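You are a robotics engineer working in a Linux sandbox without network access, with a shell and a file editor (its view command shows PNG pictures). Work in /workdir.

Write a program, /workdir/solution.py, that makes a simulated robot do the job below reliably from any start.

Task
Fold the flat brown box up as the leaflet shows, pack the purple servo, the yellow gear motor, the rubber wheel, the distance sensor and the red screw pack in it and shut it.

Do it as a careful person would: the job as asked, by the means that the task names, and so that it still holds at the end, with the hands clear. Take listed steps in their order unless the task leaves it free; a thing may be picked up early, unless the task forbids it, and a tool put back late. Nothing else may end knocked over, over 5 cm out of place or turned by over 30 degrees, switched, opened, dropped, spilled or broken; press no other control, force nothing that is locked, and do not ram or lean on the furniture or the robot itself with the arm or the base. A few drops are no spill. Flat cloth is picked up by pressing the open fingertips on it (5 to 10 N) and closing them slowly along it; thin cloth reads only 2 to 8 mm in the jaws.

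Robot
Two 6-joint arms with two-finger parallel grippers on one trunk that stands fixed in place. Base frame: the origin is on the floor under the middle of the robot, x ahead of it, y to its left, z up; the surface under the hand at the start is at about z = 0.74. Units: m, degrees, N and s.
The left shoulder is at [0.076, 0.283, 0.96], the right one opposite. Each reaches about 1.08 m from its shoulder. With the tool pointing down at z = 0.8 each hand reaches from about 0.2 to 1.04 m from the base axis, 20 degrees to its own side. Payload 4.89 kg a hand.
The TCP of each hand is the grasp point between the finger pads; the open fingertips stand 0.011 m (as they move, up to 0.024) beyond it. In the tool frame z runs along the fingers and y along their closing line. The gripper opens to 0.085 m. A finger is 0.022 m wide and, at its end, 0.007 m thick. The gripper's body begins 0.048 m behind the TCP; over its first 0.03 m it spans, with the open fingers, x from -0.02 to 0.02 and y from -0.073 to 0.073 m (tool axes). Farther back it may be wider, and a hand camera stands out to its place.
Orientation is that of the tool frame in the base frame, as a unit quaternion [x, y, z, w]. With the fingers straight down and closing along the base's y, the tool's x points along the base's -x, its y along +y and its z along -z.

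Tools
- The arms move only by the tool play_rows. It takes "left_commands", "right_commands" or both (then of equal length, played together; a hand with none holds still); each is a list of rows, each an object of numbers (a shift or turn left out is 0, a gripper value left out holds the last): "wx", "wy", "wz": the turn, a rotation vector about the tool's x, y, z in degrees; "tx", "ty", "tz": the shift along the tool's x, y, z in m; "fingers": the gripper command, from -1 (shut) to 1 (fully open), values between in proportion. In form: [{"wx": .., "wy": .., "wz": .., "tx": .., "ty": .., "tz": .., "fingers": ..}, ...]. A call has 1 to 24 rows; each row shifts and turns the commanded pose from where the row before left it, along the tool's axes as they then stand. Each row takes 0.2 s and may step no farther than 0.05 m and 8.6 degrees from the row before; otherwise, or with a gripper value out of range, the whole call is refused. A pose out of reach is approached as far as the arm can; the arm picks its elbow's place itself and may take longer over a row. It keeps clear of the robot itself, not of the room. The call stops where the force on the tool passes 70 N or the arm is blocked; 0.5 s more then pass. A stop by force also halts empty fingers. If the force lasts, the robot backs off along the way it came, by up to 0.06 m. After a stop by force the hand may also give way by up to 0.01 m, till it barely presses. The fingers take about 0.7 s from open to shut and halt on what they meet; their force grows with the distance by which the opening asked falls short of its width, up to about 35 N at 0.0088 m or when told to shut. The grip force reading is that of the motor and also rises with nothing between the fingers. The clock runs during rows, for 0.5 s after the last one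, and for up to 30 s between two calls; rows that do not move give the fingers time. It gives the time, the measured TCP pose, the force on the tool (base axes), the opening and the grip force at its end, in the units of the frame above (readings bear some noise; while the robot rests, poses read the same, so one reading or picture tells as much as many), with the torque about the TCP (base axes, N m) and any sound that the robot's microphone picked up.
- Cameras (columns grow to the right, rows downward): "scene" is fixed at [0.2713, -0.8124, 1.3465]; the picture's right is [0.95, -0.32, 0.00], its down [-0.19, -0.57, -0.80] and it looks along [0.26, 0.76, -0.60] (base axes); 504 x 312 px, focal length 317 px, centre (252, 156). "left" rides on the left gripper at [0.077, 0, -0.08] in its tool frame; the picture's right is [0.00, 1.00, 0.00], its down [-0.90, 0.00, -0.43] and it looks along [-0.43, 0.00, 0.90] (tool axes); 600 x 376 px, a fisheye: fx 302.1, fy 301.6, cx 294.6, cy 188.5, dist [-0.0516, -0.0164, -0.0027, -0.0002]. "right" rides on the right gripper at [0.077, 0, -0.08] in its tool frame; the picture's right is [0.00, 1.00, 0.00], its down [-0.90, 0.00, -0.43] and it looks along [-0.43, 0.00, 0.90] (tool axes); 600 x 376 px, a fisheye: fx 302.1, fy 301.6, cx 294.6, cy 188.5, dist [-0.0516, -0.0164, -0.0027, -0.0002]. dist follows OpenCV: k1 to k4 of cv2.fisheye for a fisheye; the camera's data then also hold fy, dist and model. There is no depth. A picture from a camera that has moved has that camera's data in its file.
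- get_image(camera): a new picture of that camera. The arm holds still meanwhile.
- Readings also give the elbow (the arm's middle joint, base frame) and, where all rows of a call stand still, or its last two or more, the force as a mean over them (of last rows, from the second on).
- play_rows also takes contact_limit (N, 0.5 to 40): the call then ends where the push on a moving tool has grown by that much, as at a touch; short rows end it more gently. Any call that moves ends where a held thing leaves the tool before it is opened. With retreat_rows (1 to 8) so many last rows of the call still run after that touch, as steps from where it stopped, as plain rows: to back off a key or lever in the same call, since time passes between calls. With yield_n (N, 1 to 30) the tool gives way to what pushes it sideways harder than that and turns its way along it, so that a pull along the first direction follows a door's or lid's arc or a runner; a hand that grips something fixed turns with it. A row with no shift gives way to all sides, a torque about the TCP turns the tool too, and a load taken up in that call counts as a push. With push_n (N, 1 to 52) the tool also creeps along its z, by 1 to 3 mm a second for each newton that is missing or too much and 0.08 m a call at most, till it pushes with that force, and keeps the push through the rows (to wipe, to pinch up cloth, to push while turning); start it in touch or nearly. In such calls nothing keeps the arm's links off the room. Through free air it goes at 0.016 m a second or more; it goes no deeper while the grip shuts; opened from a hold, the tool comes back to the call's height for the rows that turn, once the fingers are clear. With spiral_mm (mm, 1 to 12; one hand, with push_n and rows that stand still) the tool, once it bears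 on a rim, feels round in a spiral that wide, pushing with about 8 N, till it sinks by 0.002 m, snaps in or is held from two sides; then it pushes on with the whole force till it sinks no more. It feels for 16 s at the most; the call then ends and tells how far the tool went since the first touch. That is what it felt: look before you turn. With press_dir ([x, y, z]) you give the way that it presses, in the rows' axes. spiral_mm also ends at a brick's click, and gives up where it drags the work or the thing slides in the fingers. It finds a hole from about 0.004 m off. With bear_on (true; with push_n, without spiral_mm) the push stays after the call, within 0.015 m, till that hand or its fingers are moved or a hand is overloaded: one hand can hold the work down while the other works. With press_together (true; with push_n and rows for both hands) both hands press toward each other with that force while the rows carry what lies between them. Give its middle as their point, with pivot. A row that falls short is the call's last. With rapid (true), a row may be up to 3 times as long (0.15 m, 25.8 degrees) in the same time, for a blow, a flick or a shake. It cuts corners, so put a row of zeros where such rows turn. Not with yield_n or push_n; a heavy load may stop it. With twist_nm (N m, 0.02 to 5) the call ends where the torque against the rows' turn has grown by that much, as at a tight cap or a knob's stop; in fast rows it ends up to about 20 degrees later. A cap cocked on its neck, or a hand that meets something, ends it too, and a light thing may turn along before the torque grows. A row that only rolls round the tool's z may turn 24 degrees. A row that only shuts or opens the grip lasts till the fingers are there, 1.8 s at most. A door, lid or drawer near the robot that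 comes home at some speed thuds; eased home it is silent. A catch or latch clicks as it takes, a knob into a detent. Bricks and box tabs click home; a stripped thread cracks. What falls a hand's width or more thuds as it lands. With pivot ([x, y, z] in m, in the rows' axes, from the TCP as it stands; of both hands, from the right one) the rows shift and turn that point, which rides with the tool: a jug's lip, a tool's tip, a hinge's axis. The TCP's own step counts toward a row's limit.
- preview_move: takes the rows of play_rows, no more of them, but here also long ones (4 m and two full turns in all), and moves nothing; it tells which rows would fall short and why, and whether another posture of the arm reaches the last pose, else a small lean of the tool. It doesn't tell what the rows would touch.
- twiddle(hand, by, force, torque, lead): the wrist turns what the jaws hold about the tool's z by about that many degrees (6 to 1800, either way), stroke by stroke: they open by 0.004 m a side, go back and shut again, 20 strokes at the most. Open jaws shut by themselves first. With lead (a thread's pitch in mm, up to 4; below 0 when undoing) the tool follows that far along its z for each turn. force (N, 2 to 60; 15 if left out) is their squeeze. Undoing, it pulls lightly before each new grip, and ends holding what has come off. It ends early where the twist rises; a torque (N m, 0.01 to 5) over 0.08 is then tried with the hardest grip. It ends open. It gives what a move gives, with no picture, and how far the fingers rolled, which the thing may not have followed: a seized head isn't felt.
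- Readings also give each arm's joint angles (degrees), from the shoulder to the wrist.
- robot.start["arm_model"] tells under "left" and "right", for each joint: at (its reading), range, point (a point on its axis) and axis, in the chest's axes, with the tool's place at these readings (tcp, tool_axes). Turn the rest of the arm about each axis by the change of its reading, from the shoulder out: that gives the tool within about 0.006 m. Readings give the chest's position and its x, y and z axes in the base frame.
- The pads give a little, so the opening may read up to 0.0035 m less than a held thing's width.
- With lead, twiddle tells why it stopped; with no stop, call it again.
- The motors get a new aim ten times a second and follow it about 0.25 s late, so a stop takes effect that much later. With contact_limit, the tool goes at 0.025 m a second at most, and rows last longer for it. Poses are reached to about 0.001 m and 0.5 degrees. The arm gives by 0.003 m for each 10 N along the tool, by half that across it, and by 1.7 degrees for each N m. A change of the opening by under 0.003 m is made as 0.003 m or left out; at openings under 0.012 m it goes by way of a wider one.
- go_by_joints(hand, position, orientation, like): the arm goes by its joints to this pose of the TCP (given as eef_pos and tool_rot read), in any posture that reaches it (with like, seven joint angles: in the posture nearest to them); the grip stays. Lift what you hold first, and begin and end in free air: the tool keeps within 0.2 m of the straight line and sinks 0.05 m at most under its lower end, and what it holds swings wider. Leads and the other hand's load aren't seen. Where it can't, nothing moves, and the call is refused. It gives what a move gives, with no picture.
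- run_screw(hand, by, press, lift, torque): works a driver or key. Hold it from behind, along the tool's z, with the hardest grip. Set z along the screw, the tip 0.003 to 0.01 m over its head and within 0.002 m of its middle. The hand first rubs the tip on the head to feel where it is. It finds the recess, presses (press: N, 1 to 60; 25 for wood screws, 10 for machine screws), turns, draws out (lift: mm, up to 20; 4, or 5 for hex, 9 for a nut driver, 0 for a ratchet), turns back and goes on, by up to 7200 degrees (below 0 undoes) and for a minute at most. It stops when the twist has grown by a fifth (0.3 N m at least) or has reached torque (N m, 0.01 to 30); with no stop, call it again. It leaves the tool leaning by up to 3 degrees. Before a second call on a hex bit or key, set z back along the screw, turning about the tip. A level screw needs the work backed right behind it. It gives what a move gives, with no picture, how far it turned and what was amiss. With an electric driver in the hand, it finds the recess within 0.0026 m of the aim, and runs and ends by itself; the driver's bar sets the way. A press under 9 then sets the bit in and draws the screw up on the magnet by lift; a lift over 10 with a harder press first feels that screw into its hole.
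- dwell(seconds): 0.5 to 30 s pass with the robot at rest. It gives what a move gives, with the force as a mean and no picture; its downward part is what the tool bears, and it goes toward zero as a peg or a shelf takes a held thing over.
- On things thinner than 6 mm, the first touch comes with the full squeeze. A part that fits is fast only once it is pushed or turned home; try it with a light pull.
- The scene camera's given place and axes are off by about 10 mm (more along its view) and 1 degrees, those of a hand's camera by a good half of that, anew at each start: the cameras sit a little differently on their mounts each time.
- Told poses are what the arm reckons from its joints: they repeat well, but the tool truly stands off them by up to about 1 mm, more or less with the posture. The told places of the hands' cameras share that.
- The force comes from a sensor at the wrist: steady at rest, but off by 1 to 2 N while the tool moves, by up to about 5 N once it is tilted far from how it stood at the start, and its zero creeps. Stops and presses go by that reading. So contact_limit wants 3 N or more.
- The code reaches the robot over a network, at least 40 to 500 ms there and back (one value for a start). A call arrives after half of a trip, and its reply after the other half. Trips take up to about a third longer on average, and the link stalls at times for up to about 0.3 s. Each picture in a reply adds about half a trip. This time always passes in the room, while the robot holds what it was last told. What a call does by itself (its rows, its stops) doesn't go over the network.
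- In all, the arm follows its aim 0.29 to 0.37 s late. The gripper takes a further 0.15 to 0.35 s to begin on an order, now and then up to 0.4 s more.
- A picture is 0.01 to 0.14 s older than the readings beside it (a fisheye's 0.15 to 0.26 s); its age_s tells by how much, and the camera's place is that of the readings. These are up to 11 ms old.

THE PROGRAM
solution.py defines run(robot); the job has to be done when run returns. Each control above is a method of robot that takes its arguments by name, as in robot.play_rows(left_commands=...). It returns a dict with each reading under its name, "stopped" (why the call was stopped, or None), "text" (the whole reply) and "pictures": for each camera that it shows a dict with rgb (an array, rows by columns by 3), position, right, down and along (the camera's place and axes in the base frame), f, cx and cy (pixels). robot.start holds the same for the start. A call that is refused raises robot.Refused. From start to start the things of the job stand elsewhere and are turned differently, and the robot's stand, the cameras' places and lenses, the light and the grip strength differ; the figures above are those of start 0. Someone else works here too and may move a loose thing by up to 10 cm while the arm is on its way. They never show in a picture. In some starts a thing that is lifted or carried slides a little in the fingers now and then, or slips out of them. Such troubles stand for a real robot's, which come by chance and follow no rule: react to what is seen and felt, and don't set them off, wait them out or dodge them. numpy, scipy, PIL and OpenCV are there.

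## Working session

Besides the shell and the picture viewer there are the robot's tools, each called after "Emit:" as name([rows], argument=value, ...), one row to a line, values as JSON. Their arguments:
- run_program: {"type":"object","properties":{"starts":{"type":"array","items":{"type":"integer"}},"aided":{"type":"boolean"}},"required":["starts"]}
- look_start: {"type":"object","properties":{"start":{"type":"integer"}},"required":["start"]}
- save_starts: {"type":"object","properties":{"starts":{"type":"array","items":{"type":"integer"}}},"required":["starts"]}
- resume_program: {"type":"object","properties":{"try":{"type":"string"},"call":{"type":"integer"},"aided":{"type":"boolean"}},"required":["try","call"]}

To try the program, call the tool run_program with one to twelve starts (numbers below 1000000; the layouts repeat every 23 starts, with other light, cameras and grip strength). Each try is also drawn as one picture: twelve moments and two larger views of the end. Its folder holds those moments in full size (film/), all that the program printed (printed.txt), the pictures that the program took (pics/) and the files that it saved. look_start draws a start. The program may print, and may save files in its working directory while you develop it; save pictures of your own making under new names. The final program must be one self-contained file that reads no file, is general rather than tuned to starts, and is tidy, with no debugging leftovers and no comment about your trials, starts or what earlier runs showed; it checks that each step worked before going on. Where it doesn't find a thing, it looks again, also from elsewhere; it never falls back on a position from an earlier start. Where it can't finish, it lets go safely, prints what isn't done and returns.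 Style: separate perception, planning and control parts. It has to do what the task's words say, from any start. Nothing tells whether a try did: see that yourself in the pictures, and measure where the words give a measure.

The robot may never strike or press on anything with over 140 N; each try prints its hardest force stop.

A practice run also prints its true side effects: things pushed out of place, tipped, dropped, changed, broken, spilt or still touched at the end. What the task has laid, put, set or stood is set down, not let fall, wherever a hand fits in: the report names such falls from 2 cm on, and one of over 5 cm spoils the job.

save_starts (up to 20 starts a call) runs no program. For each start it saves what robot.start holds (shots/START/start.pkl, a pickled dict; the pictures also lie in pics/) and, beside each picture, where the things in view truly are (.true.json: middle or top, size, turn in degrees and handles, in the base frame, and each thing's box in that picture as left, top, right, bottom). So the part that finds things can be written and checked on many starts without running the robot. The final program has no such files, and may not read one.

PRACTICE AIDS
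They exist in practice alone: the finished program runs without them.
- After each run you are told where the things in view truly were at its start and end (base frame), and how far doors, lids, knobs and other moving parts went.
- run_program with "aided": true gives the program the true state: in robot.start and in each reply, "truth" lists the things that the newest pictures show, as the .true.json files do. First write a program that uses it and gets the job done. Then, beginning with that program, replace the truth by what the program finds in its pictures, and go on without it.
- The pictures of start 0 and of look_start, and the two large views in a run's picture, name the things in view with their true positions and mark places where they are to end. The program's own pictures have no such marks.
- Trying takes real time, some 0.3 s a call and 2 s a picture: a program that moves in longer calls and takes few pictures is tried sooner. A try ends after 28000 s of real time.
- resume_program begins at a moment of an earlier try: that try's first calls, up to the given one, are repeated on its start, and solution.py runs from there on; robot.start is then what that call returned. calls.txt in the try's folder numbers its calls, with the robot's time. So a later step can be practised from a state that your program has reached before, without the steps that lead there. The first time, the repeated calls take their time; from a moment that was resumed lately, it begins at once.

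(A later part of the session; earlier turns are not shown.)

```bash
cd /workdir/dev && cat src/s3_perception.py
```

```text
# ------------------------------------------------------ perception: pictures

CAMERAS = ("scene", *HANDS)
# A rig holds how each camera truly sits (shift and turn, in its told axes), and the inverse covariance of that.
Rig = namedtuple("Rig", "mounts certainty")
TOLD_RIG = Rig(np.zeros((3, 6)), np.diag(np.array([7, 7, 14, 0.7, 0.7, 0.7] + 2 * [4, 4, 8, 0.4, 0.4, 0.4])**-2))
FIELD = 59.0        # how far off its axis a lens still sees
POSE_ERROR = 0.7    # how far an arm may stand off its told pose


def between(value, low, high):
    return (value > low) & (value < high)


def dot(a, b):
    return np.sum(a * b, -1)


def sample(image, pixels, interpolation=cv2.INTER_LINEAR):
    """An image's values at an array of pixel positions; zero outside it."""
    flat = np.float32(pixels).reshape(-1, 2)
    grid = np.resize(flat, (len(flat) // 1000 + 1, 1000, 2))
    values = cv2.remap(image, grid, None, interpolation).reshape(-1, *image.shape[2:])
    return values[:len(flat)].reshape(*pixels.shape[:-1], *image.shape[2:])


def faces(name):
    """A panel's outline on either face of the card."""
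    return np.stack([rim(name) - CARD / 2 * Z, rim(name) + CARD / 2 * Z])


class View:
    """One picture with its camera; spheres stand for the robot's body, which hides things in it."""

    def __init__(self, picture, camera, rig, centres, radii):
        self.lens, self.camera = picture, CAMERAS.index(camera)
        self.focal = np.array([picture["f"], picture.get("fy", picture["f"])])
        self.middle = np.array([picture["cx"], picture["cy"]])
        self.mount(rig.mounts)
        self.clear = self.past(centres, radii)
        rgb = np.float32(picture["rgb"])
        seen = rgb[self.clear] if self.clear.mean() > 0.1 else rgb.reshape(-1, 3)
        white = np.median(seen[seen[:, 2] >= np.percentile(seen[:, 2], 88)], axis=0)
        self.rgb = rgb / np.maximum(white, 40)

    def mount(self, mounts, error=0.0):
        told = np.column_stack([self.lens[axis] for axis in ("right", "down", "along")])
        shift, twist = mounts[self.camera].reshape(2, 3)
        self.eye = np.array(self.lens["position"]) * 1000 + told @ shift + error
        self.axes = told @ cv2.Rodrigues(np.radians(twist))[0]

    def spread(self, angle):
        """How far from the picture's middle, in focal lengths, a ray at an angle to the axis lands."""
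        angle = np.minimum(angle, 1.4)
        return angle * np.polyval([*self.lens["dist"][::-1], 1], angle**2) if "dist" in self.lens else np.tan(angle)

    def project(self, points):
        local = (points - self.eye) @ self.axes
        radius = np.maximum(np.hypot(local[..., :1], local[..., 1:2]), 1e-6)
        return self.middle + self.focal * local[..., :2] * self.spread(np.arctan2(radius, local[..., 2:])) / radius

    def rays(self, pixels):
        offset, angles = (pixels - self.middle) / self.focal, np.linspace(0, 1.3, 400)
        angle = np.interp(length(offset), self.spread(angles), angles)[..., None]
        return np.concatenate([unit(offset) * np.sin(angle), np.cos(angle)], -1) @ self.axes.T

    def grain(self, points):
        """The size of a pixel at each point."""
        return length(points - self.eye) / self.focal[0]

    def past(self, centres, radii):
        """Which pixels look past all spheres."""
        height, width = self.lens["rgb"].shape[:2]
        pixels = np.stack(np.meshgrid(np.arange(1.5, width, 4), np.arange(1.5, height, 4)), -1)
        rays, toward = self.rays(pixels), centres - self.eye
        hidden = (rays @ toward.T > np.sqrt(np.maximum(length(toward)**2 - radii**2, 0))).any(-1)
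        hidden |= rays @ self.axes[:, 2] < cos(FIELD)
        return cv2.resize(np.uint8(hidden), (width, height), interpolation=cv2.INTER_NEAREST) == 0

    def evidence(self):
        """1 where the picture shows brown card, -1 where it shows something pale, 0 where it cannot tell."""
        red, green, blue = cv2.split(cv2.GaussianBlur(self.rgb, (0, 0), 0.8))
        warmth, hue = (red - blue) / (red + blue + 0.02), (green - blue) / np.maximum(red - blue, 0.01)
        card = between(warmth, 0.15, 0.6) & between(hue, 0.4, 0.8) & (red > 0.12)
        pale = between(warmth, -0.12, 0.1) & (green > 0.3)
        return (np.float32(card) - pale) * self.clear

    def ridges(self):
        """How plainly an edge runs through each pixel on card, as a vector at twice the angle of its normal."""
        down, right = np.gradient(cv2.GaussianBlur(np.log(self.rgb[..., 1] + 0.08), (0, 0), 0.7))
        tensor = cv2.GaussianBlur(cv2.merge([right**2 - down**2, 2 * right * down, right**2 + down**2]), (0, 0), 1.3)
        on_card = cv2.dilate(np.uint8(self.evidence > 0), np.ones((5, 5))) * self.clear
        return tensor[..., :2] * (on_card / (tensor[..., 2] + 0.05**2))[..., None]

    def drawing(self, box, names=PANELS):
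        """Where the named panels would cover the picture, and where their edges would run."""
        canvas = np.zeros(self.clear.shape, np.uint8)
        polygons = [np.int32(16 * face) for name in names for face in self.project(box.points(name, faces(name)))]
        for polygon in polygons:
            cv2.fillPoly(canvas, [polygon], 1, shift=4)
        return canvas, cv2.polylines(0 * canvas, polygons, True, 1, 4, shift=4)

    def silhouette(self, box):
        """The model's points on the box's silhouette, their panels, and their outward normals in the picture."""
        uncovered, found = 1 - self.drawing(box)[0], []
        for name, side in itertools.product(PANELS, (1, -1)):
            points = box.points(name, faces(name))
            pixels = self.project(points)
            normal = unit((self.project(box.points(name, faces(name)[0] + tangents(name))) - pixels[0])[:, ::-1] * (side, -side))
            outer = np.argmax(dot(pixels, normal), 0), np.arange(len(normal))
            free = sample(uncovered, pixels[outer] + 3 * normal, cv2.INTER_NEAREST) > 0
            found.append((points[outer][free], np.full(free.sum(), name), normal[free]))
        return [np.concatenate(column) for column in zip(*found)]

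    def edges(self, box, reach):
        """Those silhouette points that have card meeting the table within reach, with how many pixels off."""
        points, panels, normals = self.silhouette(box)
        steps = np.arange(-32, 32.1, 0.5)
        lines = self.project(points)[:, None] + steps[:, None] * normals[:, None]
        kinds = sample(self.evidence, lines)
        drop = -gaussian_filter1d(sample(self.rgb[..., 0] - self.rgb[..., 2], lines), 1.6, order=1)
        peaks = ((np.abs(steps) < np.minimum(1.5 + reach / self.grain(points), 29)[:, None])
                 & (np.roll(kinds, 5, 1) > 0.5) & (np.roll(kinds, -6, 1) < -0.5)
                 & (drop >= np.roll(drop, 1, 1)) & (drop > np.roll(drop, -1, 1)))
        rows = np.flatnonzero(peaks.any(1))
        best = np.argmax(np.where(peaks, drop, -1), 1)[rows]
        low, top, high = (drop[rows, best + k] for k in (-1, 0, 1))
        return points[rows], panels[rows], normals[rows], steps[best] + 0.25 * (high - low) / (2 * top - low - high)


# ------------------------------------------------------- perception: the box

# The creases that are searched together, parents first.
CREASES = [("far side",), ("near side",), ("front wall", "wall top"), ("inner wall",), ("back wall", "lid"), ("flap",),
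           *((name,) for name in PANELS if name.endswith(("ear", "wing")))]
Fit = namedtuple("Fit", "box rig matched")
TUNE = {"w": 1.0, "slip": 0.7, "frame": 4}


def best_frame(views, points, signs, frame, stages):
    """Searches round a frame, in ever finer stages (reach, step, swing, its step), for points to lie on card."""
    for reach, step, swing, swing_step in stages:
        offsets = np.arange(-reach, reach + 0.1, step)
        shifts = np.array(list(itertools.product(offsets, offsets, [0])))
        found = []
        for angle in np.arange(-swing, swing + 0.1, swing_step):
            placed = frame.point(points @ turn(Z, angle).T + shifts[:, None])
            score = sum(sample(view.evidence, view.project(placed)) @ signs for view in views)
            score -= 1e-3 * (length(shifts) + 3 * abs(angle))
            found.append((score.max(), frame.moved(*shifts[np.argmax(score), :2], angle)))
        score, frame = max(found, key=lambda candidate: candidate[0])
    return score, frame


def search_box(box, views, stages, spacing=30):
    points = box.frame.local(np.concatenate([box.points(name, spots(name, spacing)) for name in PANELS]))
    return Box(best_frame(views, points, np.ones(len(points)), box.frame, stages)[1], box.angles)


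def agreement(box, views):
    return sum(np.sum(view.evidence * view.drawing(box)[0]) for view in views)


def fit_box(start, views, rig, reaches, leeway):
    """Fits the box's frame and the rig to the edges seen; creases and the arms' poses may give a little."""
    creases = [name for name, angle in start.angles.items() if abs(angle) > 3]
    spread = np.array([leeway, leeway, leeway / 3] + [3.0] * len(creases) + [TUNE["slip"]] * 3 * len(views))
    prior = block_diag(rig.certainty, np.diag(spread**-2))
    x, box = np.zeros(len(prior)), start
    mounts, shift, folds, errors = np.split(x, [18, 21, 21 + len(creases)])
    for view in views:
        view.mount(rig.mounts)
    for reach in reaches:
        certainty, pull, matched = prior.copy(), -prior @ x, 0
        for k, view in enumerate(views):
            points, panels, normals, miss = view.edges(box, reach)
            slope = np.stack([dot(view.project(points + axis) - view.project(points), normals) for axis in (X, Y, Z)], -1)

            def torque(pivot):
                return np.radians(np.cross(points - pivot, slope))

            effect = np.zeros((len(points), len(x)))
            effect[:, 6 * view.camera:][:, :6] = -np.hstack([slope @ view.axes, torque(view.eye) @ view.axes])
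            effect[:, 18:21] = np.column_stack([slope @ start.frame.R[:, :2], torque(box.frame.origin) @ Z])
            for j, name in enumerate(creases):
                hinge, axis = box.hinge(name)
                effect[:, 21 + j] = torque(hinge) @ axis * np.isin(panels, family(name))
            effect[:, 21 + len(creases) + 3 * k:][:, :3] = -slope
            noise = np.hypot(0.6, 0.6 / view.grain(points))
            weight = TUNE["w"] / (noise**2 + (miss / max(reach / 4, 1))**2)
            certainty += effect.T * weight @ effect
            pull += effect.T * weight @ miss
            matched += np.sum(np.abs(miss) < noise)
        x += np.linalg.solve(certainty, pull)
        box = Box(start.frame.moved(*shift), {**start.angles, **{n: start.angles[n] + by for n, by in zip(creases, folds)}})
        for view, error in zip(views, errors.reshape(-1, 3)):
            view.mount(rig.mounts + mounts.reshape(3, 6), error)
    learnt = Rig(rig.mounts + mounts.reshape(3, 6), np.linalg.inv(np.linalg.inv(certainty)[:18, :18]))
    fit_box.last = box
    return Fit(Box(box.frame, start.angles), learnt, matched)


def crease_scores(view, box, trials, moving):
    """For each trial, how well the moving panels explain card and edges that the other panels do not."""
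    covered, lines = view.drawing(box, [name for name in PANELS if name not in moving])
    evidence, ridges = view.evidence * (1 - covered), view.ridges * (1 - lines)[..., None]
    score = 0
    for name in moving:
        pixels, ahead = (view.project(trials.points(name, rim(name) + by)) for by in (0, tangents(name)))
        x, y = np.moveaxis(unit(ahead - pixels), -1, 0)
        on_edge = dot(sample(ridges, pixels), np.stack([y * y - x * x, -2 * x * y], -1))
        points = trials.points(name, spots(name, 11))
        area = np.abs(dot(unit(points - view.eye), trials.placed[name].R[:, None, :, 2])) * (11 / view.grain(points))**2
        score += dot(on_edge, np.minimum(length(ahead - pixels), 1)) + dot(sample(evidence, view.project(points)), area) / 150
    return score


def fit_creases(box, views, names, likely):
    """Tries all angles of a crease, or of two in a row; those near the likely ones have a head start."""
    ranges = [np.arange(-60 if "ear" in name else 0, 115, 3.0) for name in names]
    for _ in range(2):
        grid = np.array(list(itertools.product(*ranges)))
        score = np.max([lead / (1 + (length(grid - [angles[n] for n in names]) / 8)**2) for lead, angles in likely], 0)
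        score += sum(crease_scores(view, box, box.folded(dict(zip(names, grid.T))), family(names[0])) for view in views)
        best = grid[np.argmax(score)]
        ranges = [angle + np.arange(-7 if angle else 0, 8) for angle in best]
    return box.folded(dict(zip(names, best)))


def track_box(last, views, rig, loose, expected):
    """Fits the box where it was and where it may have been moved to, reading the loose creases anew."""
    guess = last.folded(expected)
    moved = search_box(guess, views, [(120, 20, 30, 10), (15, 5, 6, 2)])
    starts = [guess, moved] if agreement(moved, views) > 1.05 * agreement(guess, views) else [guess]
    fits = []
    for box in starts:
        for reaches in ((18, 12, 8, 5), (5, 3)):
            box = fit_box(box, views, rig, reaches, 20).box
            for names in CREASES:
                if set(names) & {name for parent in loose for name in family(parent)}:
                    box = fit_creases(box, views, names, [(5, last.angles), (6, guess.angles)])
        if last.frame.apart(box.frame, 150) < 8:
            box = Box(last.frame, box.angles)
        fit = fit_box(box, views, rig, (8, 4, 3, 3), TUNE["frame"])
        fits.append((agreement(fit.box, views) * (1 if fits else 1.03), fit))
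    return max(fits, key=lambda candidate: candidate[0])[1]


# ------------------------------------- perception: the leaflet and the parts

LEAFLET = Block(np.array([0, -29, 132.5]), turn(X, 63), np.array([210, 148.5, 2]))
# Places on the leaflet's face that lie in its brown drawings, and places between them.
DRAWN = ([(u + by, v) for u, v in ((-149, -93), (-24, -93), (128, -97), (-150, -7), (-50, -2), (-145, 75), (-45, 85),
                                   (50, 87), (148, 87)) for by in (-18, 0, 18)]
         + [(u, v) for u in (-24, 128) for v in (-75, -115)] + [(u, v) for u in (45, 142) for v in (-15, 10)])
PLAIN = ([(u, v) for u in (-150, -50, 50, 150) for v in (42, -48, -140)] + [(u, v) for u in (-98, 0, 100) for v in (0, 110)]
         + [(u, v) for u in (-90, 50, 75, 185) for v in (-70, -120)] + [(u, v) for u in (-200, 200) for v in (-60, 0, 50)]
         + [(u, 120) for u in (-150, 50, 150)])


def slab(*ranges):
    return np.array(list(itertools.product(*ranges)), float)


def drum(x, radius, *heights):
    return np.array([x * X + radius * heading(angle) + z * Z for angle in range(0, 360, 20) for z in heights])


# Each part's hue, the spread of that, the saturation at its rim, and its convex pieces from the lowest up.
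OTHER, TINTED, DARK = range(3)
Look = namedtuple("Look", "hue spread saturation pieces")
LOOKS = {
    "purple servo": Look(266, 22, 0.22, [(TINTED, slab((-20, 20), (-21, 15), (0, 20))),
                                         (TINTED, slab((-27, 27), (4, 6.5), (0, 20)))]),
    "yellow gear motor": Look(49, 9, 0.4, [(DARK, slab((27, 32.5), (-9, 9), (2, 17))),
                                           (OTHER, slab((14, 27), (-10, 10), (2, 17))),
                                           (TINTED, slab((4, 14), (-9.5, 9.5), (1, 18))),
                                           (TINTED, slab((-32.5, 4), (-11, 11), (0, 19)))]),
    "rubber wheel": Look(19, 9, 0.35, [(DARK, drum(0, 20.5, 0, 18)), (TINTED, drum(0, 16, 18))]),
    "distance sensor": Look(226, 16, 0.24, [(TINTED, slab((-23, 23), (-11, 11), (0, 2))),
                                            *((OTHER, drum(x, 8, 2, 18)) for x in (-13, 13)),
                                            *((DARK, drum(x, 6, 18)) for x in (-13, 13))]),
    "red screw pack": Look(0, 13, 0.3, [(TINTED, slab((-26, 26), (-17, 17), (0, 18))),
                                        (OTHER, slab((-20, 20), (-11, 11), (18,)))]),
}


def search_leaflet(views, near):
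    """The leaflet's board, if its drawings are seen."""
    points = LEAFLET.centre + np.array(DRAWN + PLAIN) @ LEAFLET.R[:, :2].T
    signs = np.concatenate([np.full(len(DRAWN), 0.5 / len(DRAWN)), np.full(len(PLAIN), -0.5 / len(PLAIN))])
    score, frame = best_frame(views, points, 100 * signs, near, [(500, 20, 180, 10), (20, 5, 10, 2)])
    search_leaflet.last = score, frame
    return Block(frame.point(LEAFLET.centre), frame.R @ LEAFLET.R, LEAFLET.half) if score > 60 else None


def colour_maps(view, look):
    """For each kind of piece, how much each pixel speaks for it (1) or against it (-1)."""
    hue, saturation, value = cv2.split(cv2.cvtColor(view.rgb, cv2.COLOR_RGB2HSV))
    tinted = np.minimum.reduce([3 * (1 - np.abs(wrap(hue - look.hue)) / look.spread),
                                3 * (saturation / look.saturation - 1), (value - 0.1) / 0.04])
    dark = np.minimum((0.4 - value) / 0.1, (0.09 - saturation * value) / 0.03)
    return np.clip(cv2.merge([0 * value, tinted, dark]), -1, 1) * view.clear[..., None]


class Patch:
    """A part's colour in one picture, round the place on the table that it points to."""

    def __init__(self, view, maps, place):
        self.view, self.place, self.grain = view, place, view.grain(place)
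        self.corner = view.project(place) - 60 * self.grain**-1
        self.maps = cv2.warpAffine(maps, np.column_stack([np.eye(2), -self.corner]) * 1.5 * self.grain, (180, 180))
        self.tinted = np.maximum(self.maps[..., TINTED], 0).sum()
        slant = length(place - view.eye) / (view.eye - place)[2]
        self.doubt = self.grain * slant + 20 * np.mean(self.maps[45:-45, 45:-45, TINTED] == 0)

    def likeness(self, look, frame):
        """How much of the part's drawing is borne out, and how much there is of it."""
        canvas = np.zeros((180, 180), np.uint8)
        for kind, corners in look.pieces:
            pixels = (self.view.project(frame.point(corners)) - self.corner) * 1.5 * self.grain
            cv2.fillConvexPoly(canvas, cv2.convexHull(np.int32(16 * pixels)), kind, shift=4)
        return np.array([sum(self.maps[..., kind][canvas == kind].sum() for kind in (TINTED, DARK)),
                         max(np.count_nonzero(canvas), self.tinted, 1)]) / self.grain


def patches(view, look, box):
    maps = colour_maps(view, look)
    mask = np.uint8(maps[..., TINTED] > 0.7)
    labels = cv2.connectedComponents(cv2.dilate(mask, np.ones((7, 7))))[1] * mask
    for label in np.flatnonzero(np.bincount(labels.ravel()) > 12)[1:]:
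        pixels = np.argwhere(labels == label)[:, ::-1]
        ray = view.rays(pixels.mean(0))
        place = view.eye + ray * (TABLE + 10 - view.eye[2]) / min(ray[2], -0.01)
        if length(place - box.frame.origin) < 600 and 60 < len(pixels) * view.grain(place)**2 < 4000:
            yield Patch(view, maps, place)


def climb(score, frame, steps):
    """Shifts and turns a frame, by ever smaller steps, as long as its score grows."""
    best = score(frame)
    for step in steps:
        while True:
            near = [frame.moved(*(sign * step * axis * (1, 1, 3))) for axis in (X, Y, Z) for sign in (1, -1)]
            scores = [score(candidate) for candidate in near]
            if max(scores) <= best:
                break
            best, frame = max(scores), near[np.argmax(scores)]
    return best, frame


def search_part(name, views, box):
    """The part's frame, from the places where its colour is seen; None if it looks right at none of them."""
    look = LOOKS[name]
    found = sorted((patch for view in views for patch in patches(view, look, box)), key=lambda patch: patch.doubt)
    middle = np.concatenate([corners for kind, corners in look.pieces if kind == TINTED]).mean(0)[:2]
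    best = (0.25, None)
    search_part.log = []
    while found:
        place = found[0].place
        group = [patch for patch in found if length(patch.place - place) < 35][:3]
        found = [patch for patch in found if length(patch.place - place) >= 35]
        height = CARD if np.abs(box.frame.local(place)[:2]).max() < 75 else 0.0

        def score(frame):
            return sum(patch.likeness(look, frame) for patch in group)[0]

        frame = max((climb(score, Frame(*place[:2], angle, height).moved(*-middle, 0), [4, 2, 1, 0.5])
                     for angle in range(0, 360, 45)), key=lambda end: end[0])[1]
        borne, drawn = sum(patch.likeness(look, frame) for patch in group)
        search_part.log.append((borne / drawn, len(group), frame))
        best = max(best, (borne / drawn, frame), key=lambda candidate: candidate[0])
    return best[1]
```

```bash
cd /workdir/dev && cat src/s2_arm.py src/s4_strokes.py
```

```text
# ------------------------------------------------------------------ the arms

TIP = 24.0          # closed fingertips beyond the TCP
MAX_GAP = 85.0
PAD = 11.0          # half a finger's width
NAIL = 6.35         # a fingertip's thickness
KNUCKLE = 13.0      # a finger's thickness above its tip

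# The robot's body as spheres. Links: how many, radius, and the room that the robot keeps round them.
LINK_SPHERES = {"base": (3, 60, 26), "shoulder": (3, 60, 26), "upper arm": (8, 50, 26), "elbow": (3, 55, 20),
                "forearm": (9, 38, 20), "wrist 1": (4, 40, 20), "wrist 2": (3, 40, 20), "wrist 3": (5, 40, 14)}
# Hand: tool x, tool y, height above the fingertips, radius, and its share in a jaw's travel.
HAND_SPHERES = np.array(
    [(0, 0, 103, 36, 0), (-33, 0, 130, 24, 0), (50, 0, 125, 18, 0), (80, 16, 120, 19, 0), (80, -16, 120, 19, 0)]
    + [(0, s * y, height, radius, s * share) for s in (1, -1) for y, height, radius, share in
       ((45, 92, 20, 0.2), (28, 70, 19, 0.6), (13, 50, 14, 1), (1, 32, 12, 1), (1, 12, 12, 1))])
LINK_OF = np.array([name for name, (count, _, _) in LINK_SPHERES.items() for _ in range(count)]
                   + ["finger" if height < 60 else "hand" for height in HAND_SPHERES[:, 2]])
RADIUS = np.array([r for count, r, _ in LINK_SPHERES.values() for _ in range(count)] + list(HAND_SPHERES[:, 3]))
PADDED = RADIUS + [LINK_SPHERES[name][2] if name in LINK_SPHERES else 5 for name in LINK_OF]
FINGERS = LINK_OF == "finger"
OWN_PAIRS = np.nonzero(
    np.outer(np.isin(LINK_OF, ["base", "shoulder", "upper arm"]),
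             np.isin(LINK_OF, ["wrist 1", "wrist 2", "wrist 3", "hand", "finger"]))
    | np.outer(LINK_OF == "forearm", LINK_OF == "hand"))


def shortening(gap):
    """How far the fingertips draw back as the jaws open."""
    return 57.0 - math.sqrt(57.0**2 - (gap / 2 - 5.5)**2)


def hand_body(p, R, gap):
    """The centres of the hand's spheres, for arrays of poses."""
    x, y, height, _, share = HAND_SPHERES.T
    local = np.column_stack([x, y + share * gap / 2, -height - np.abs(share) * shortening(gap)])
    return p[..., None, :] + local @ np.swapaxes(R, -1, -2)


def room_between(first, second):
    """The clearance between each of the first and each of the second postures of the two arms."""
    a, b = (np.float32(centres.reshape(-1, 3) - TABLE * Z) for centres in (first, second))
    squared = np.sum(a * a, 1)[:, None] + np.sum(b * b, 1) - 2 * a @ b.T
    apart = np.sqrt(np.maximum(squared, 0)).reshape(len(first), len(PADDED), len(second), len(PADDED))
    return ((apart - np.float32(PADDED)).min(3) - PADDED[:, None]).min(1)


class Arm:
    """Kinematics of one arm in its elbow-up posture."""

    def __init__(self, model, chest, side):
        point = np.array(model["point"]) * 1000 + chest
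        self.side = side
        self.base = point[0]
        self.upper = length(np.cross(point[3] - point[1], model["axis"][1]))
        self.fore = length(point[4] - point[3])
        self.offset = abs((point[5] - point[0]) @ np.array(model["axis"][1]))
        self.wrist = length(np.cross(point[6] - point[5], model["axis"][6]))
        self.tool = abs((point[5] - chest - np.array(model["tcp"]) * 1000) @ np.array(model["axis"][6])) + TIP
        self.range = np.delete(np.array(model["range"]), 2, axis=0)

    def wrist_axes(self, p, along):
        """The wrist's centre, the shoulder's pan, the level axis of the arm's plane and the axis of wrist 2."""
        centre = p - self.tool * along
        d = centre - self.base
        radius = np.maximum(np.hypot(d[..., 0], d[..., 1]), self.offset + 1)
        pan = np.arctan2(d[..., 1], d[..., 0]) + self.side * np.arcsin(self.offset / radius)
        out = np.stack([np.cos(pan), np.sin(pan), 0 * pan], -1)
        return centre, pan, out, unit(np.cross(along, np.cross(Z, out)))

    def roll(self, p, R):
        w = self.wrist_axes(p, R[..., 2])[3]
        return self.side * np.arctan2(-np.sum(w * R[..., 1], -1), -np.sum(w * R[..., 0], -1))

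    def body(self, p, R, gap):
        """For arrays of poses: the spheres' centres, and how far the arm is from its limits and from itself."""
        along = R[..., 2]
        centre, pan, out, w = self.wrist_axes(p, along)
        n = -self.side * np.cross(Z, out)
        knee = centre - self.wrist * w
        r, z = np.sum((knee - self.base) * out, -1), (knee - self.base)[..., 2]
        span = np.hypot(r, z)
        bend = np.arccos(np.clip((span**2 - self.upper**2 - self.fore**2) / (2 * self.upper * self.fore), -1, 1))
        lift = np.arctan2(r, z) - np.arctan2(self.fore * np.sin(bend), self.upper + self.fore * np.cos(bend))
        pitch = lift + bend + np.pi / 2 - np.arctan2(np.sum(w * out, -1), w[..., 2])
        swing = np.arccos(np.clip(np.sum(along * n, -1), -1, 1))
        joints = np.degrees(np.stack([-self.side * pan, lift, bend, pitch, swing, self.roll(p, R)], -1))

        base = self.base + 0 * out
        upper = self.upper * (np.sin(lift)[..., None] * out + np.cos(lift)[..., None] * Z)
        elbow, end = base + upper + 7 * n, knee + (7 - self.offset) * n
        rods = [(base - 100 * Z, base + 20 * Z), (base + 38 * n, base + 158 * n),
                (base + 138 * n + 0.12 * upper, base + 138 * n + 0.9 * upper), (elbow + 20 * n, elbow + 140 * n),
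                (elbow + 0.1 * (end - elbow), elbow + 0.92 * (end - elbow)), (end - 25 * n, end + 90 * n),
                (knee - 10 * w, knee + 70 * w), (centre - 20 * along, centre + 115 * along)]
        links = [np.linspace(a, b, count, axis=-2) for (a, b), (count, _, _) in zip(rods, LINK_SPHERES.values())]
        centres = np.concatenate(links + [hand_body(p, R, gap)], -2)

        i, j = OWN_PAIRS
        own = (length(centres[..., i, :] - centres[..., j, :]) - PADDED[i] - PADDED[j]).min(-1)
        travel = np.minimum(joints - self.range[:, 0], self.range[:, 1] - joints).min(-1)
        return centres, np.minimum(np.minimum(own, 4 * (travel - 3)), self.upper + self.fore - span - 5)

    def between(self, start, end):
        """Poses on a straight line, with the last joint turning the way that its range allows."""
        first, last = (math.degrees(self.roll(*pose)) for pose in (start, end))
        count = math.ceil(max(2, abs(last - first) / 16, length(end.p - start.p) / 40))
        poses = []
        for s in np.linspace(0, 1, count + 1)[1:]:
            p, along = start.p + s * (end.p - start.p), unit(start.R[:, 2] + s * (end.R[:, 2] - start.R[:, 2]))
            x = turn(along, -self.side * (first + s * (last - first))) @ -self.wrist_axes(p, along)[3]
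            poses.append(Pose(p, np.column_stack([x, np.cross(along, x), along])))
        return poses


# ----------------------------------------------------- planning: the strokes

HOVER = 130.0       # fingertip height between strokes
CARRY = 80.0        # fingertip height with a part in the jaws
PRELOAD = 6.5       # how far inside an edge the fingertip aims to lift it
BITE = 9.0          # fingertip height when it takes a part

# A stroke is one way to do something: legs of poses in the box frame, and a cost.
Stroke = namedtuple("Stroke", "cost legs gap")
# A task offers strokes for one hand and aids for the other. The stroke touches some panels and sweeps them
# through some angles. The aid must lie within a few centimetres of it along "across". The outcome gives
# the least and the usual angle that each crease keeps.
Task = namedtuple("Task", "strokes aids touched sweep across outcome")

FLOOR_SPOTS = list(itertools.product((-50, -25, 0, 25, 50), (-50, -25, 0, 30, 55)))
LID_SPOTS = list(itertools.product((-50, -25, 0, 25, 50), (-170, -200, -230, -260)))

# The outer pad's edge (b, z), the opening and the lean, as the jaws roll the inner wall over into its slots.
STRADDLE = [(150, 36, 85, 55), (125, 30, 85, 55), (105, 38, 85, 55), (88.5, 40, 85, 55), (88.5, 40, 58, 50),
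            (88.5, 40, 53, 37), (88.5, 40, 48, 24), (88.5, 36, 44, 14), (88.5, 28, 44, 5), (88.5, 11, 44, 0),
            (88.5, 11, 26, 0), (88.5, 11, 13, 0)]


def variants(legs, face, side, offsets, swings=(0, 20, -20), gap=0.0):
    """The same stroke elsewhere along the crease, with the hand turned about or swung in its leading face."""
    corner = NAIL if face is X else PAD
    strokes = []
    for (rank, offset), swing, flip in itertools.product(enumerate(offsets), swings, (0, 180)):
        twist = turn(face, swing) @ turn(Z, flip)
        moved = [[Pose(p + offset * side - corner * abs(sin(swing)) * R[:, 2], R @ twist) for p, R in leg]
                 for leg in legs]
        strokes.append(Stroke(0.3 * rank + abs(swing) / 20 + flip / 900, moved, gap))
    return strokes


def holds(spots):
    """Ways to pin the card to the table with the shut fingers."""
    stances = [(0.5, attitude(camera)) for camera in range(0, 360, 90)]
    stances += [(abs(lean - 22) / 20 + flip / 600, attitude(toward + flip, lean, toward))
                for lean in (15, 25, 35) for toward in range(0, 360, 45) for flip in (0, 180)]
    return [Stroke(cost + math.hypot(a, 0) / 500, [[Pose(np.array([a, b, 14.0]), R)]], 0.0)
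            for a, b in spots for cost, R in stances]


def edge_lift(name, reach, rise, clear):
    """Legs that set the fingertip down beside a panel's free edge and lift that edge, pressed against it."""
    panel = PANELS[name]
    root, out, R = np.array([*panel.hinge, 0.0]), heading(panel.out), attitude(panel.out)
    entry = [Pose(root + (reach + PAD + 7 + clear) * out + 7 * Z, R), Pose(root + (reach + PAD + 7) * out + 2.5 * Z, R)]
    arc = []
    for t in np.linspace(0, rise, 6):
        radius = reach - np.interp(t, (25, 50), (PRELOAD, PRELOAD / 2))
        arc.append(Pose(root + (PAD + radius * cos(t) + CARD / 2 * sin(t)) * out + (radius * sin(t) - 2.5 * (t > 0)) * Z, R))
    return entry, arc


def crease_task(name, reach, lever, over, outcome, offsets=(0, 25, -25), clear=0.0):
    """Lifts a panel and folds it past its place, as the card springs back."""
    panel = PANELS[name]
    root, out, R = np.array([*panel.hinge, 0.0]), heading(panel.out), attitude(panel.out)
    entry, arc = edge_lift(name, reach, 50, clear)

    def on_face(t):
        return root + (PAD + lever * cos(t) + CARD / 2 * sin(t)) * out + (lever * sin(t) + CARD / 2 * (1 - cos(t))) * Z

    heights = np.linspace(arc[-1].p[2], on_face(90)[2], 6)[1:-1]
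    fold = [root + (PAD + (reach - CARD) * cos(t) + CARD / 2 * sin(t)) * out + z * Z
            for t, z in zip((58, 66, 74, 82), heights)]
    fold += [on_face(t) for t in np.linspace(90, over, 8)]
    back = [on_face(t) + 2 * Z for t in np.linspace(over, 90, 5)]
    back.append(on_face(90) + (10 + max(reach * cos(outcome[0]), clear)) * out + 5 * Z)
    legs = [entry, arc, [Pose(p, R) for p in fold], [Pose(p, R) for p in back]]
    side = heading(panel.out + 90)
    return Task(variants(legs, X, side, offsets), holds(LID_SPOTS if panel.parent == "lid" else FLOOR_SPOTS),
                family(name), [{name: t} for t in (90, (90 + over) / 2, over)], side, {name: outcome})


def ear_task(name, box, over, outcome):
    """Sweeps an ear round its crease; the fingertip pushes low, so as not to bend the side wall back."""
    sa, sb = np.sign(PANELS[name].hinge)
    root = np.array([sa * (86.5 + 18 * cos(box.angles[PANELS[name].parent])), sb * 83.3, 19.0])
    away = azimuth((-0.6 * sa, 0.8 * sb))
    paths = [[root + np.interp(t, (-60, 30), (58, 42)) * np.array([-sa * sin(t - 21.6), sb * cos(t - 21.6), 0])
              for t in turns] for turns in (np.linspace(box.angles[name] - 25, over, 18),
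                                            np.linspace(over, outcome[1] - 3, 8))]
    strokes, corner = [], box.blocks([name, PANELS[name].parent])
    for (lean, aside), camera in itertools.product(((18, 0), (18, 30), (18, -30), (8, 0), (18, 60), (18, -60)),
                                                   range(0, 360, 45)):
        R = attitude(away + camera, lean, away + aside)
        sweep, back = ([Pose(p + 6 * R[:, 2], R) for p in path] for path in paths)
        cost = (18 - lean * cos(aside)) / 10 * (1 + abs(sin(camera))) + abs(sin(camera)) / 2
        if (distance_to(corner, hand_body(*box.frame.pose(sweep[0]), 0)) - HAND_SPHERES[:, 3]).min() > 4:
            strokes.append(Stroke(cost, [sweep[:1], sweep[1:], back[1:]], 0.0))
    return Task(strokes, holds(FLOOR_SPOTS), [name], [{name: 90}, {name: over}], None, {name: outcome})


def curl_task():
    """Lifts the far end of the front panels and pushes it back, which creases the top of the wall."""
    entry, arc = edge_lift("front wall", 109.5, 45, 0)
    push, back = ([Pose(np.array([0, b, z], float), attitude(90)) for b, z in path] for path in
                  ([(165, 60), (140, 50), (120, 44), (104, 41)], [(170, 40), (195, 60)]))
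    return Task(variants([entry, arc, push, back], X, X, (0, 12, -12)), holds(FLOOR_SPOTS), family("front wall"),
                [{"front wall": 30, "wall top": 130}], X, {"front wall": (-5, 7), "wall top": (45, 69)})


def lock_task():
    """Takes the front wall and the inner wall between the jaws and closes them on each other."""
    poses = []
    for b, z, gap, lean in STRADDLE:
        R = attitude(180, lean, 90)
        poses.append(Pose(np.array([0, b, z]) + gap / 2 * np.array([0, -cos(lean), sin(lean)])
                          + shortening(gap) * R[:, 2], R))
    return Task(variants([poses[:1], poses[1:]], Y, X, (0,), (0, 15, -15), STRADDLE[0][2]), holds(FLOOR_SPOTS),
                family("front wall") + [name for name in PANELS if "front ear" in name],
                [{"front wall": 90, "wall top": t} for t in (60, 90, 135)], X, {"front wall": (83, 89.5)})


def behind_lid(wall, lid, radius, lean):
    """The back of the fingers against the outside of the lid, or of the back wall where the radius is negative."""
    slope = wall + lid
    normal = np.array([0, sin(slope), cos(slope)])
    crease = np.array([0, -86.5 - 53.2 * cos(wall), CARD / 2 + 53.2 * sin(wall)])
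    touch = crease + radius * np.array([0, -cos(slope), sin(slope)]) - CARD / 2 * normal
    front, up = np.array([0, cos(lean), sin(lean)]), np.array([0, -sin(lean), cos(lean)])
    corner = max((NAIL * front, KNUCKLE * front + 6.5 * up, -NAIL * front), key=lambda v: v @ normal)
    return Pose(touch - corner, attitude(180, lean, 270))


def over_crease(lean, height):
    """The back of the fingers rolling over the top edge of the upright back wall."""
    front, up = np.array([0, cos(lean), sin(lean)]), np.array([0, -sin(lean), cos(lean)])
    return Pose(np.array([0, -89.9, 54.7]) - KNUCKLE * front - height * up, attitude(180, lean, 270))


def from_behind(points, lean):
    return [Pose(np.array([0, b, z], float), attitude(180, lean, 270)) for b, z in points]


def lid_task():
    """Raises the lid by its flap, so that it stays ajar for a finger."""
    arc = [(-144.7 - 181 * cos(t), 181 * sin(t) - 3) for t in np.linspace(6.5, 70, 9)]
    legs = [from_behind(points, 42) for points in ([(-365, 17)], arc, arc[-2:-5:-1] + [(-350, 110)])]
    return Task(variants(legs, Y, X, (0, 25, -25)), holds(FLOOR_SPOTS), family("back wall"),
                [{"back wall": 25, "lid": 60}], None, {"lid": (9, 16)})


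def back_wall_task():
    """Scoops the lid up, slides down to its root and pushes the back wall upright."""
    scoop = from_behind([(-292, 25)] + [(-139.7 - 154 * cos(t), 154 * sin(t)) for t in np.linspace(12, 45, 5)], 50)
    slide = [behind_lid(*state, 50) for state in ((8, 50, 145), (8, 63, 140), (8, 63, 60), (10, 62, 20))]
    push = [behind_lid(wall, lid, 8, 45) for wall, lid in ((15, 58), (28, 52), (42, 46), (58, 42), (74, 39), (90, 37))]
    legs = [from_behind([(-350, 25)], 50), scoop + slide + push, push[-2:1:-1] + from_behind([(-235, 45)], 45)]
    return Task(variants(legs, Y, X, (0, 25, -25)), holds(FLOOR_SPOTS), family("back wall"),
                [{"back wall": 90, "lid": 40}], None, {"back wall": (28, 40), "lid": (15, 33)})


def shut_task():
    """One hand brings the back wall and the lid over; the other stops the box, then tucks the flap in."""
    wall = [behind_lid(angle, 0, -13, lean) for angle, lean in ((28, 50), (45, 42), (60, 35), (75, 25), (88, 10))]
    roll = [over_crease(*state) for state in ((0, 20), (-10, 20), (-20, 20), (-30, 20), (-34, 10), (-36, 0))]
    lid = [behind_lid(80, 75, radius, lean) for radius, lean in ((25, -25), (45, -5), (65, 10))]
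    lower = [[behind_lid(90, angle, 59, 10)] for angle in (72, 84, 93)]
    legs = [from_behind([(-235, 30)], 50), from_behind([(-160, 16)], 50) + wall + roll + lid, *lower]

    def in_front(points, lean):
        return [Pose(np.array([0, b, z], float), attitude(90, lean, 90)) for b, z in points]

    aids = [in_front([(120, 45)], 45), in_front([(97, 36)], 45),
            in_front([(140, 40), (150, 84)], 45) + in_front([(135, 84)], 8),
            in_front([(102.5, 81.5), (97.5, 73.5), (91, 66.5), (82, 62)], 8), in_front([(80, 64)], 30),
            in_front([(110, 75), (150, 100)], 30)]
    return Task(variants(legs, Y, X, (0, 20, -20)), variants(aids, X, X, (0, 20, -20)), list(PANELS), [], X,
                {"back wall": (84, 90), "lid": (86, 90)})


def drags(wall, angle, shift):
    """Ways to pinch a standing wall and take the box along by a shift (a, b, turn)."""
    panel = PANELS[wall]
    out = heading(panel.out)
    pinch = Pose(np.array([*panel.hinge, 28.0]) + (28 / math.tan(math.radians(angle)) - 3 * (wall == "front wall")) * out,
                 attitude(panel.out + 90, 90 - angle, panel.out))
    strokes = variants([[pinch]], Y, heading(panel.out + 90), (0,), gap=40.0)
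    steps = [(s * np.array([*shift[:2], 0]), turn(Z, s * shift[2])) for s in np.linspace(0, 1, 7)[1:]]
    return [Stroke(cost, [[entry], [Pose(by + R @ entry.p, R @ entry.R) for by, R in steps]], gap)
            for cost, ((entry,),), gap in strokes]


def overviews():
    """Sets of high poses from which the hand cameras see the table; the later ones are for a second look."""
    def high(x, y, camera):
        return Pose(np.array([x, y, TABLE + 330.0]), attitude(camera))

    return [[{"left": high(420, 200, 180), "right": high(420, -400, 180)},
             {"left": high(560, 120, 170), "right": high(560, -260, 190)}],
            [{"left": high(700, 250, 150), "right": high(720, -250, 180)},
             {"left": high(450, 300, 90), "right": high(620, -450, 230)}],
            [{"left": high(480, 100, 0), "right": high(480, -450, 290)}]]


def grasps(name):
    """Ways to take a part across its width, in the part's own frame."""
    part = PARTS[name]
    turns = range(0, 180, 30) if part.size[0] == part.size[1] else [0]
    return [stroke for angle in turns for stroke in
            variants([[Pose(np.array([part.grip, 0, BITE - shortening(part.width)]), attitude(angle))]], Y, X, (0,),
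                     (0, 15, -15, 30, -30, 40, -40), part.size[1] + 20)]
```

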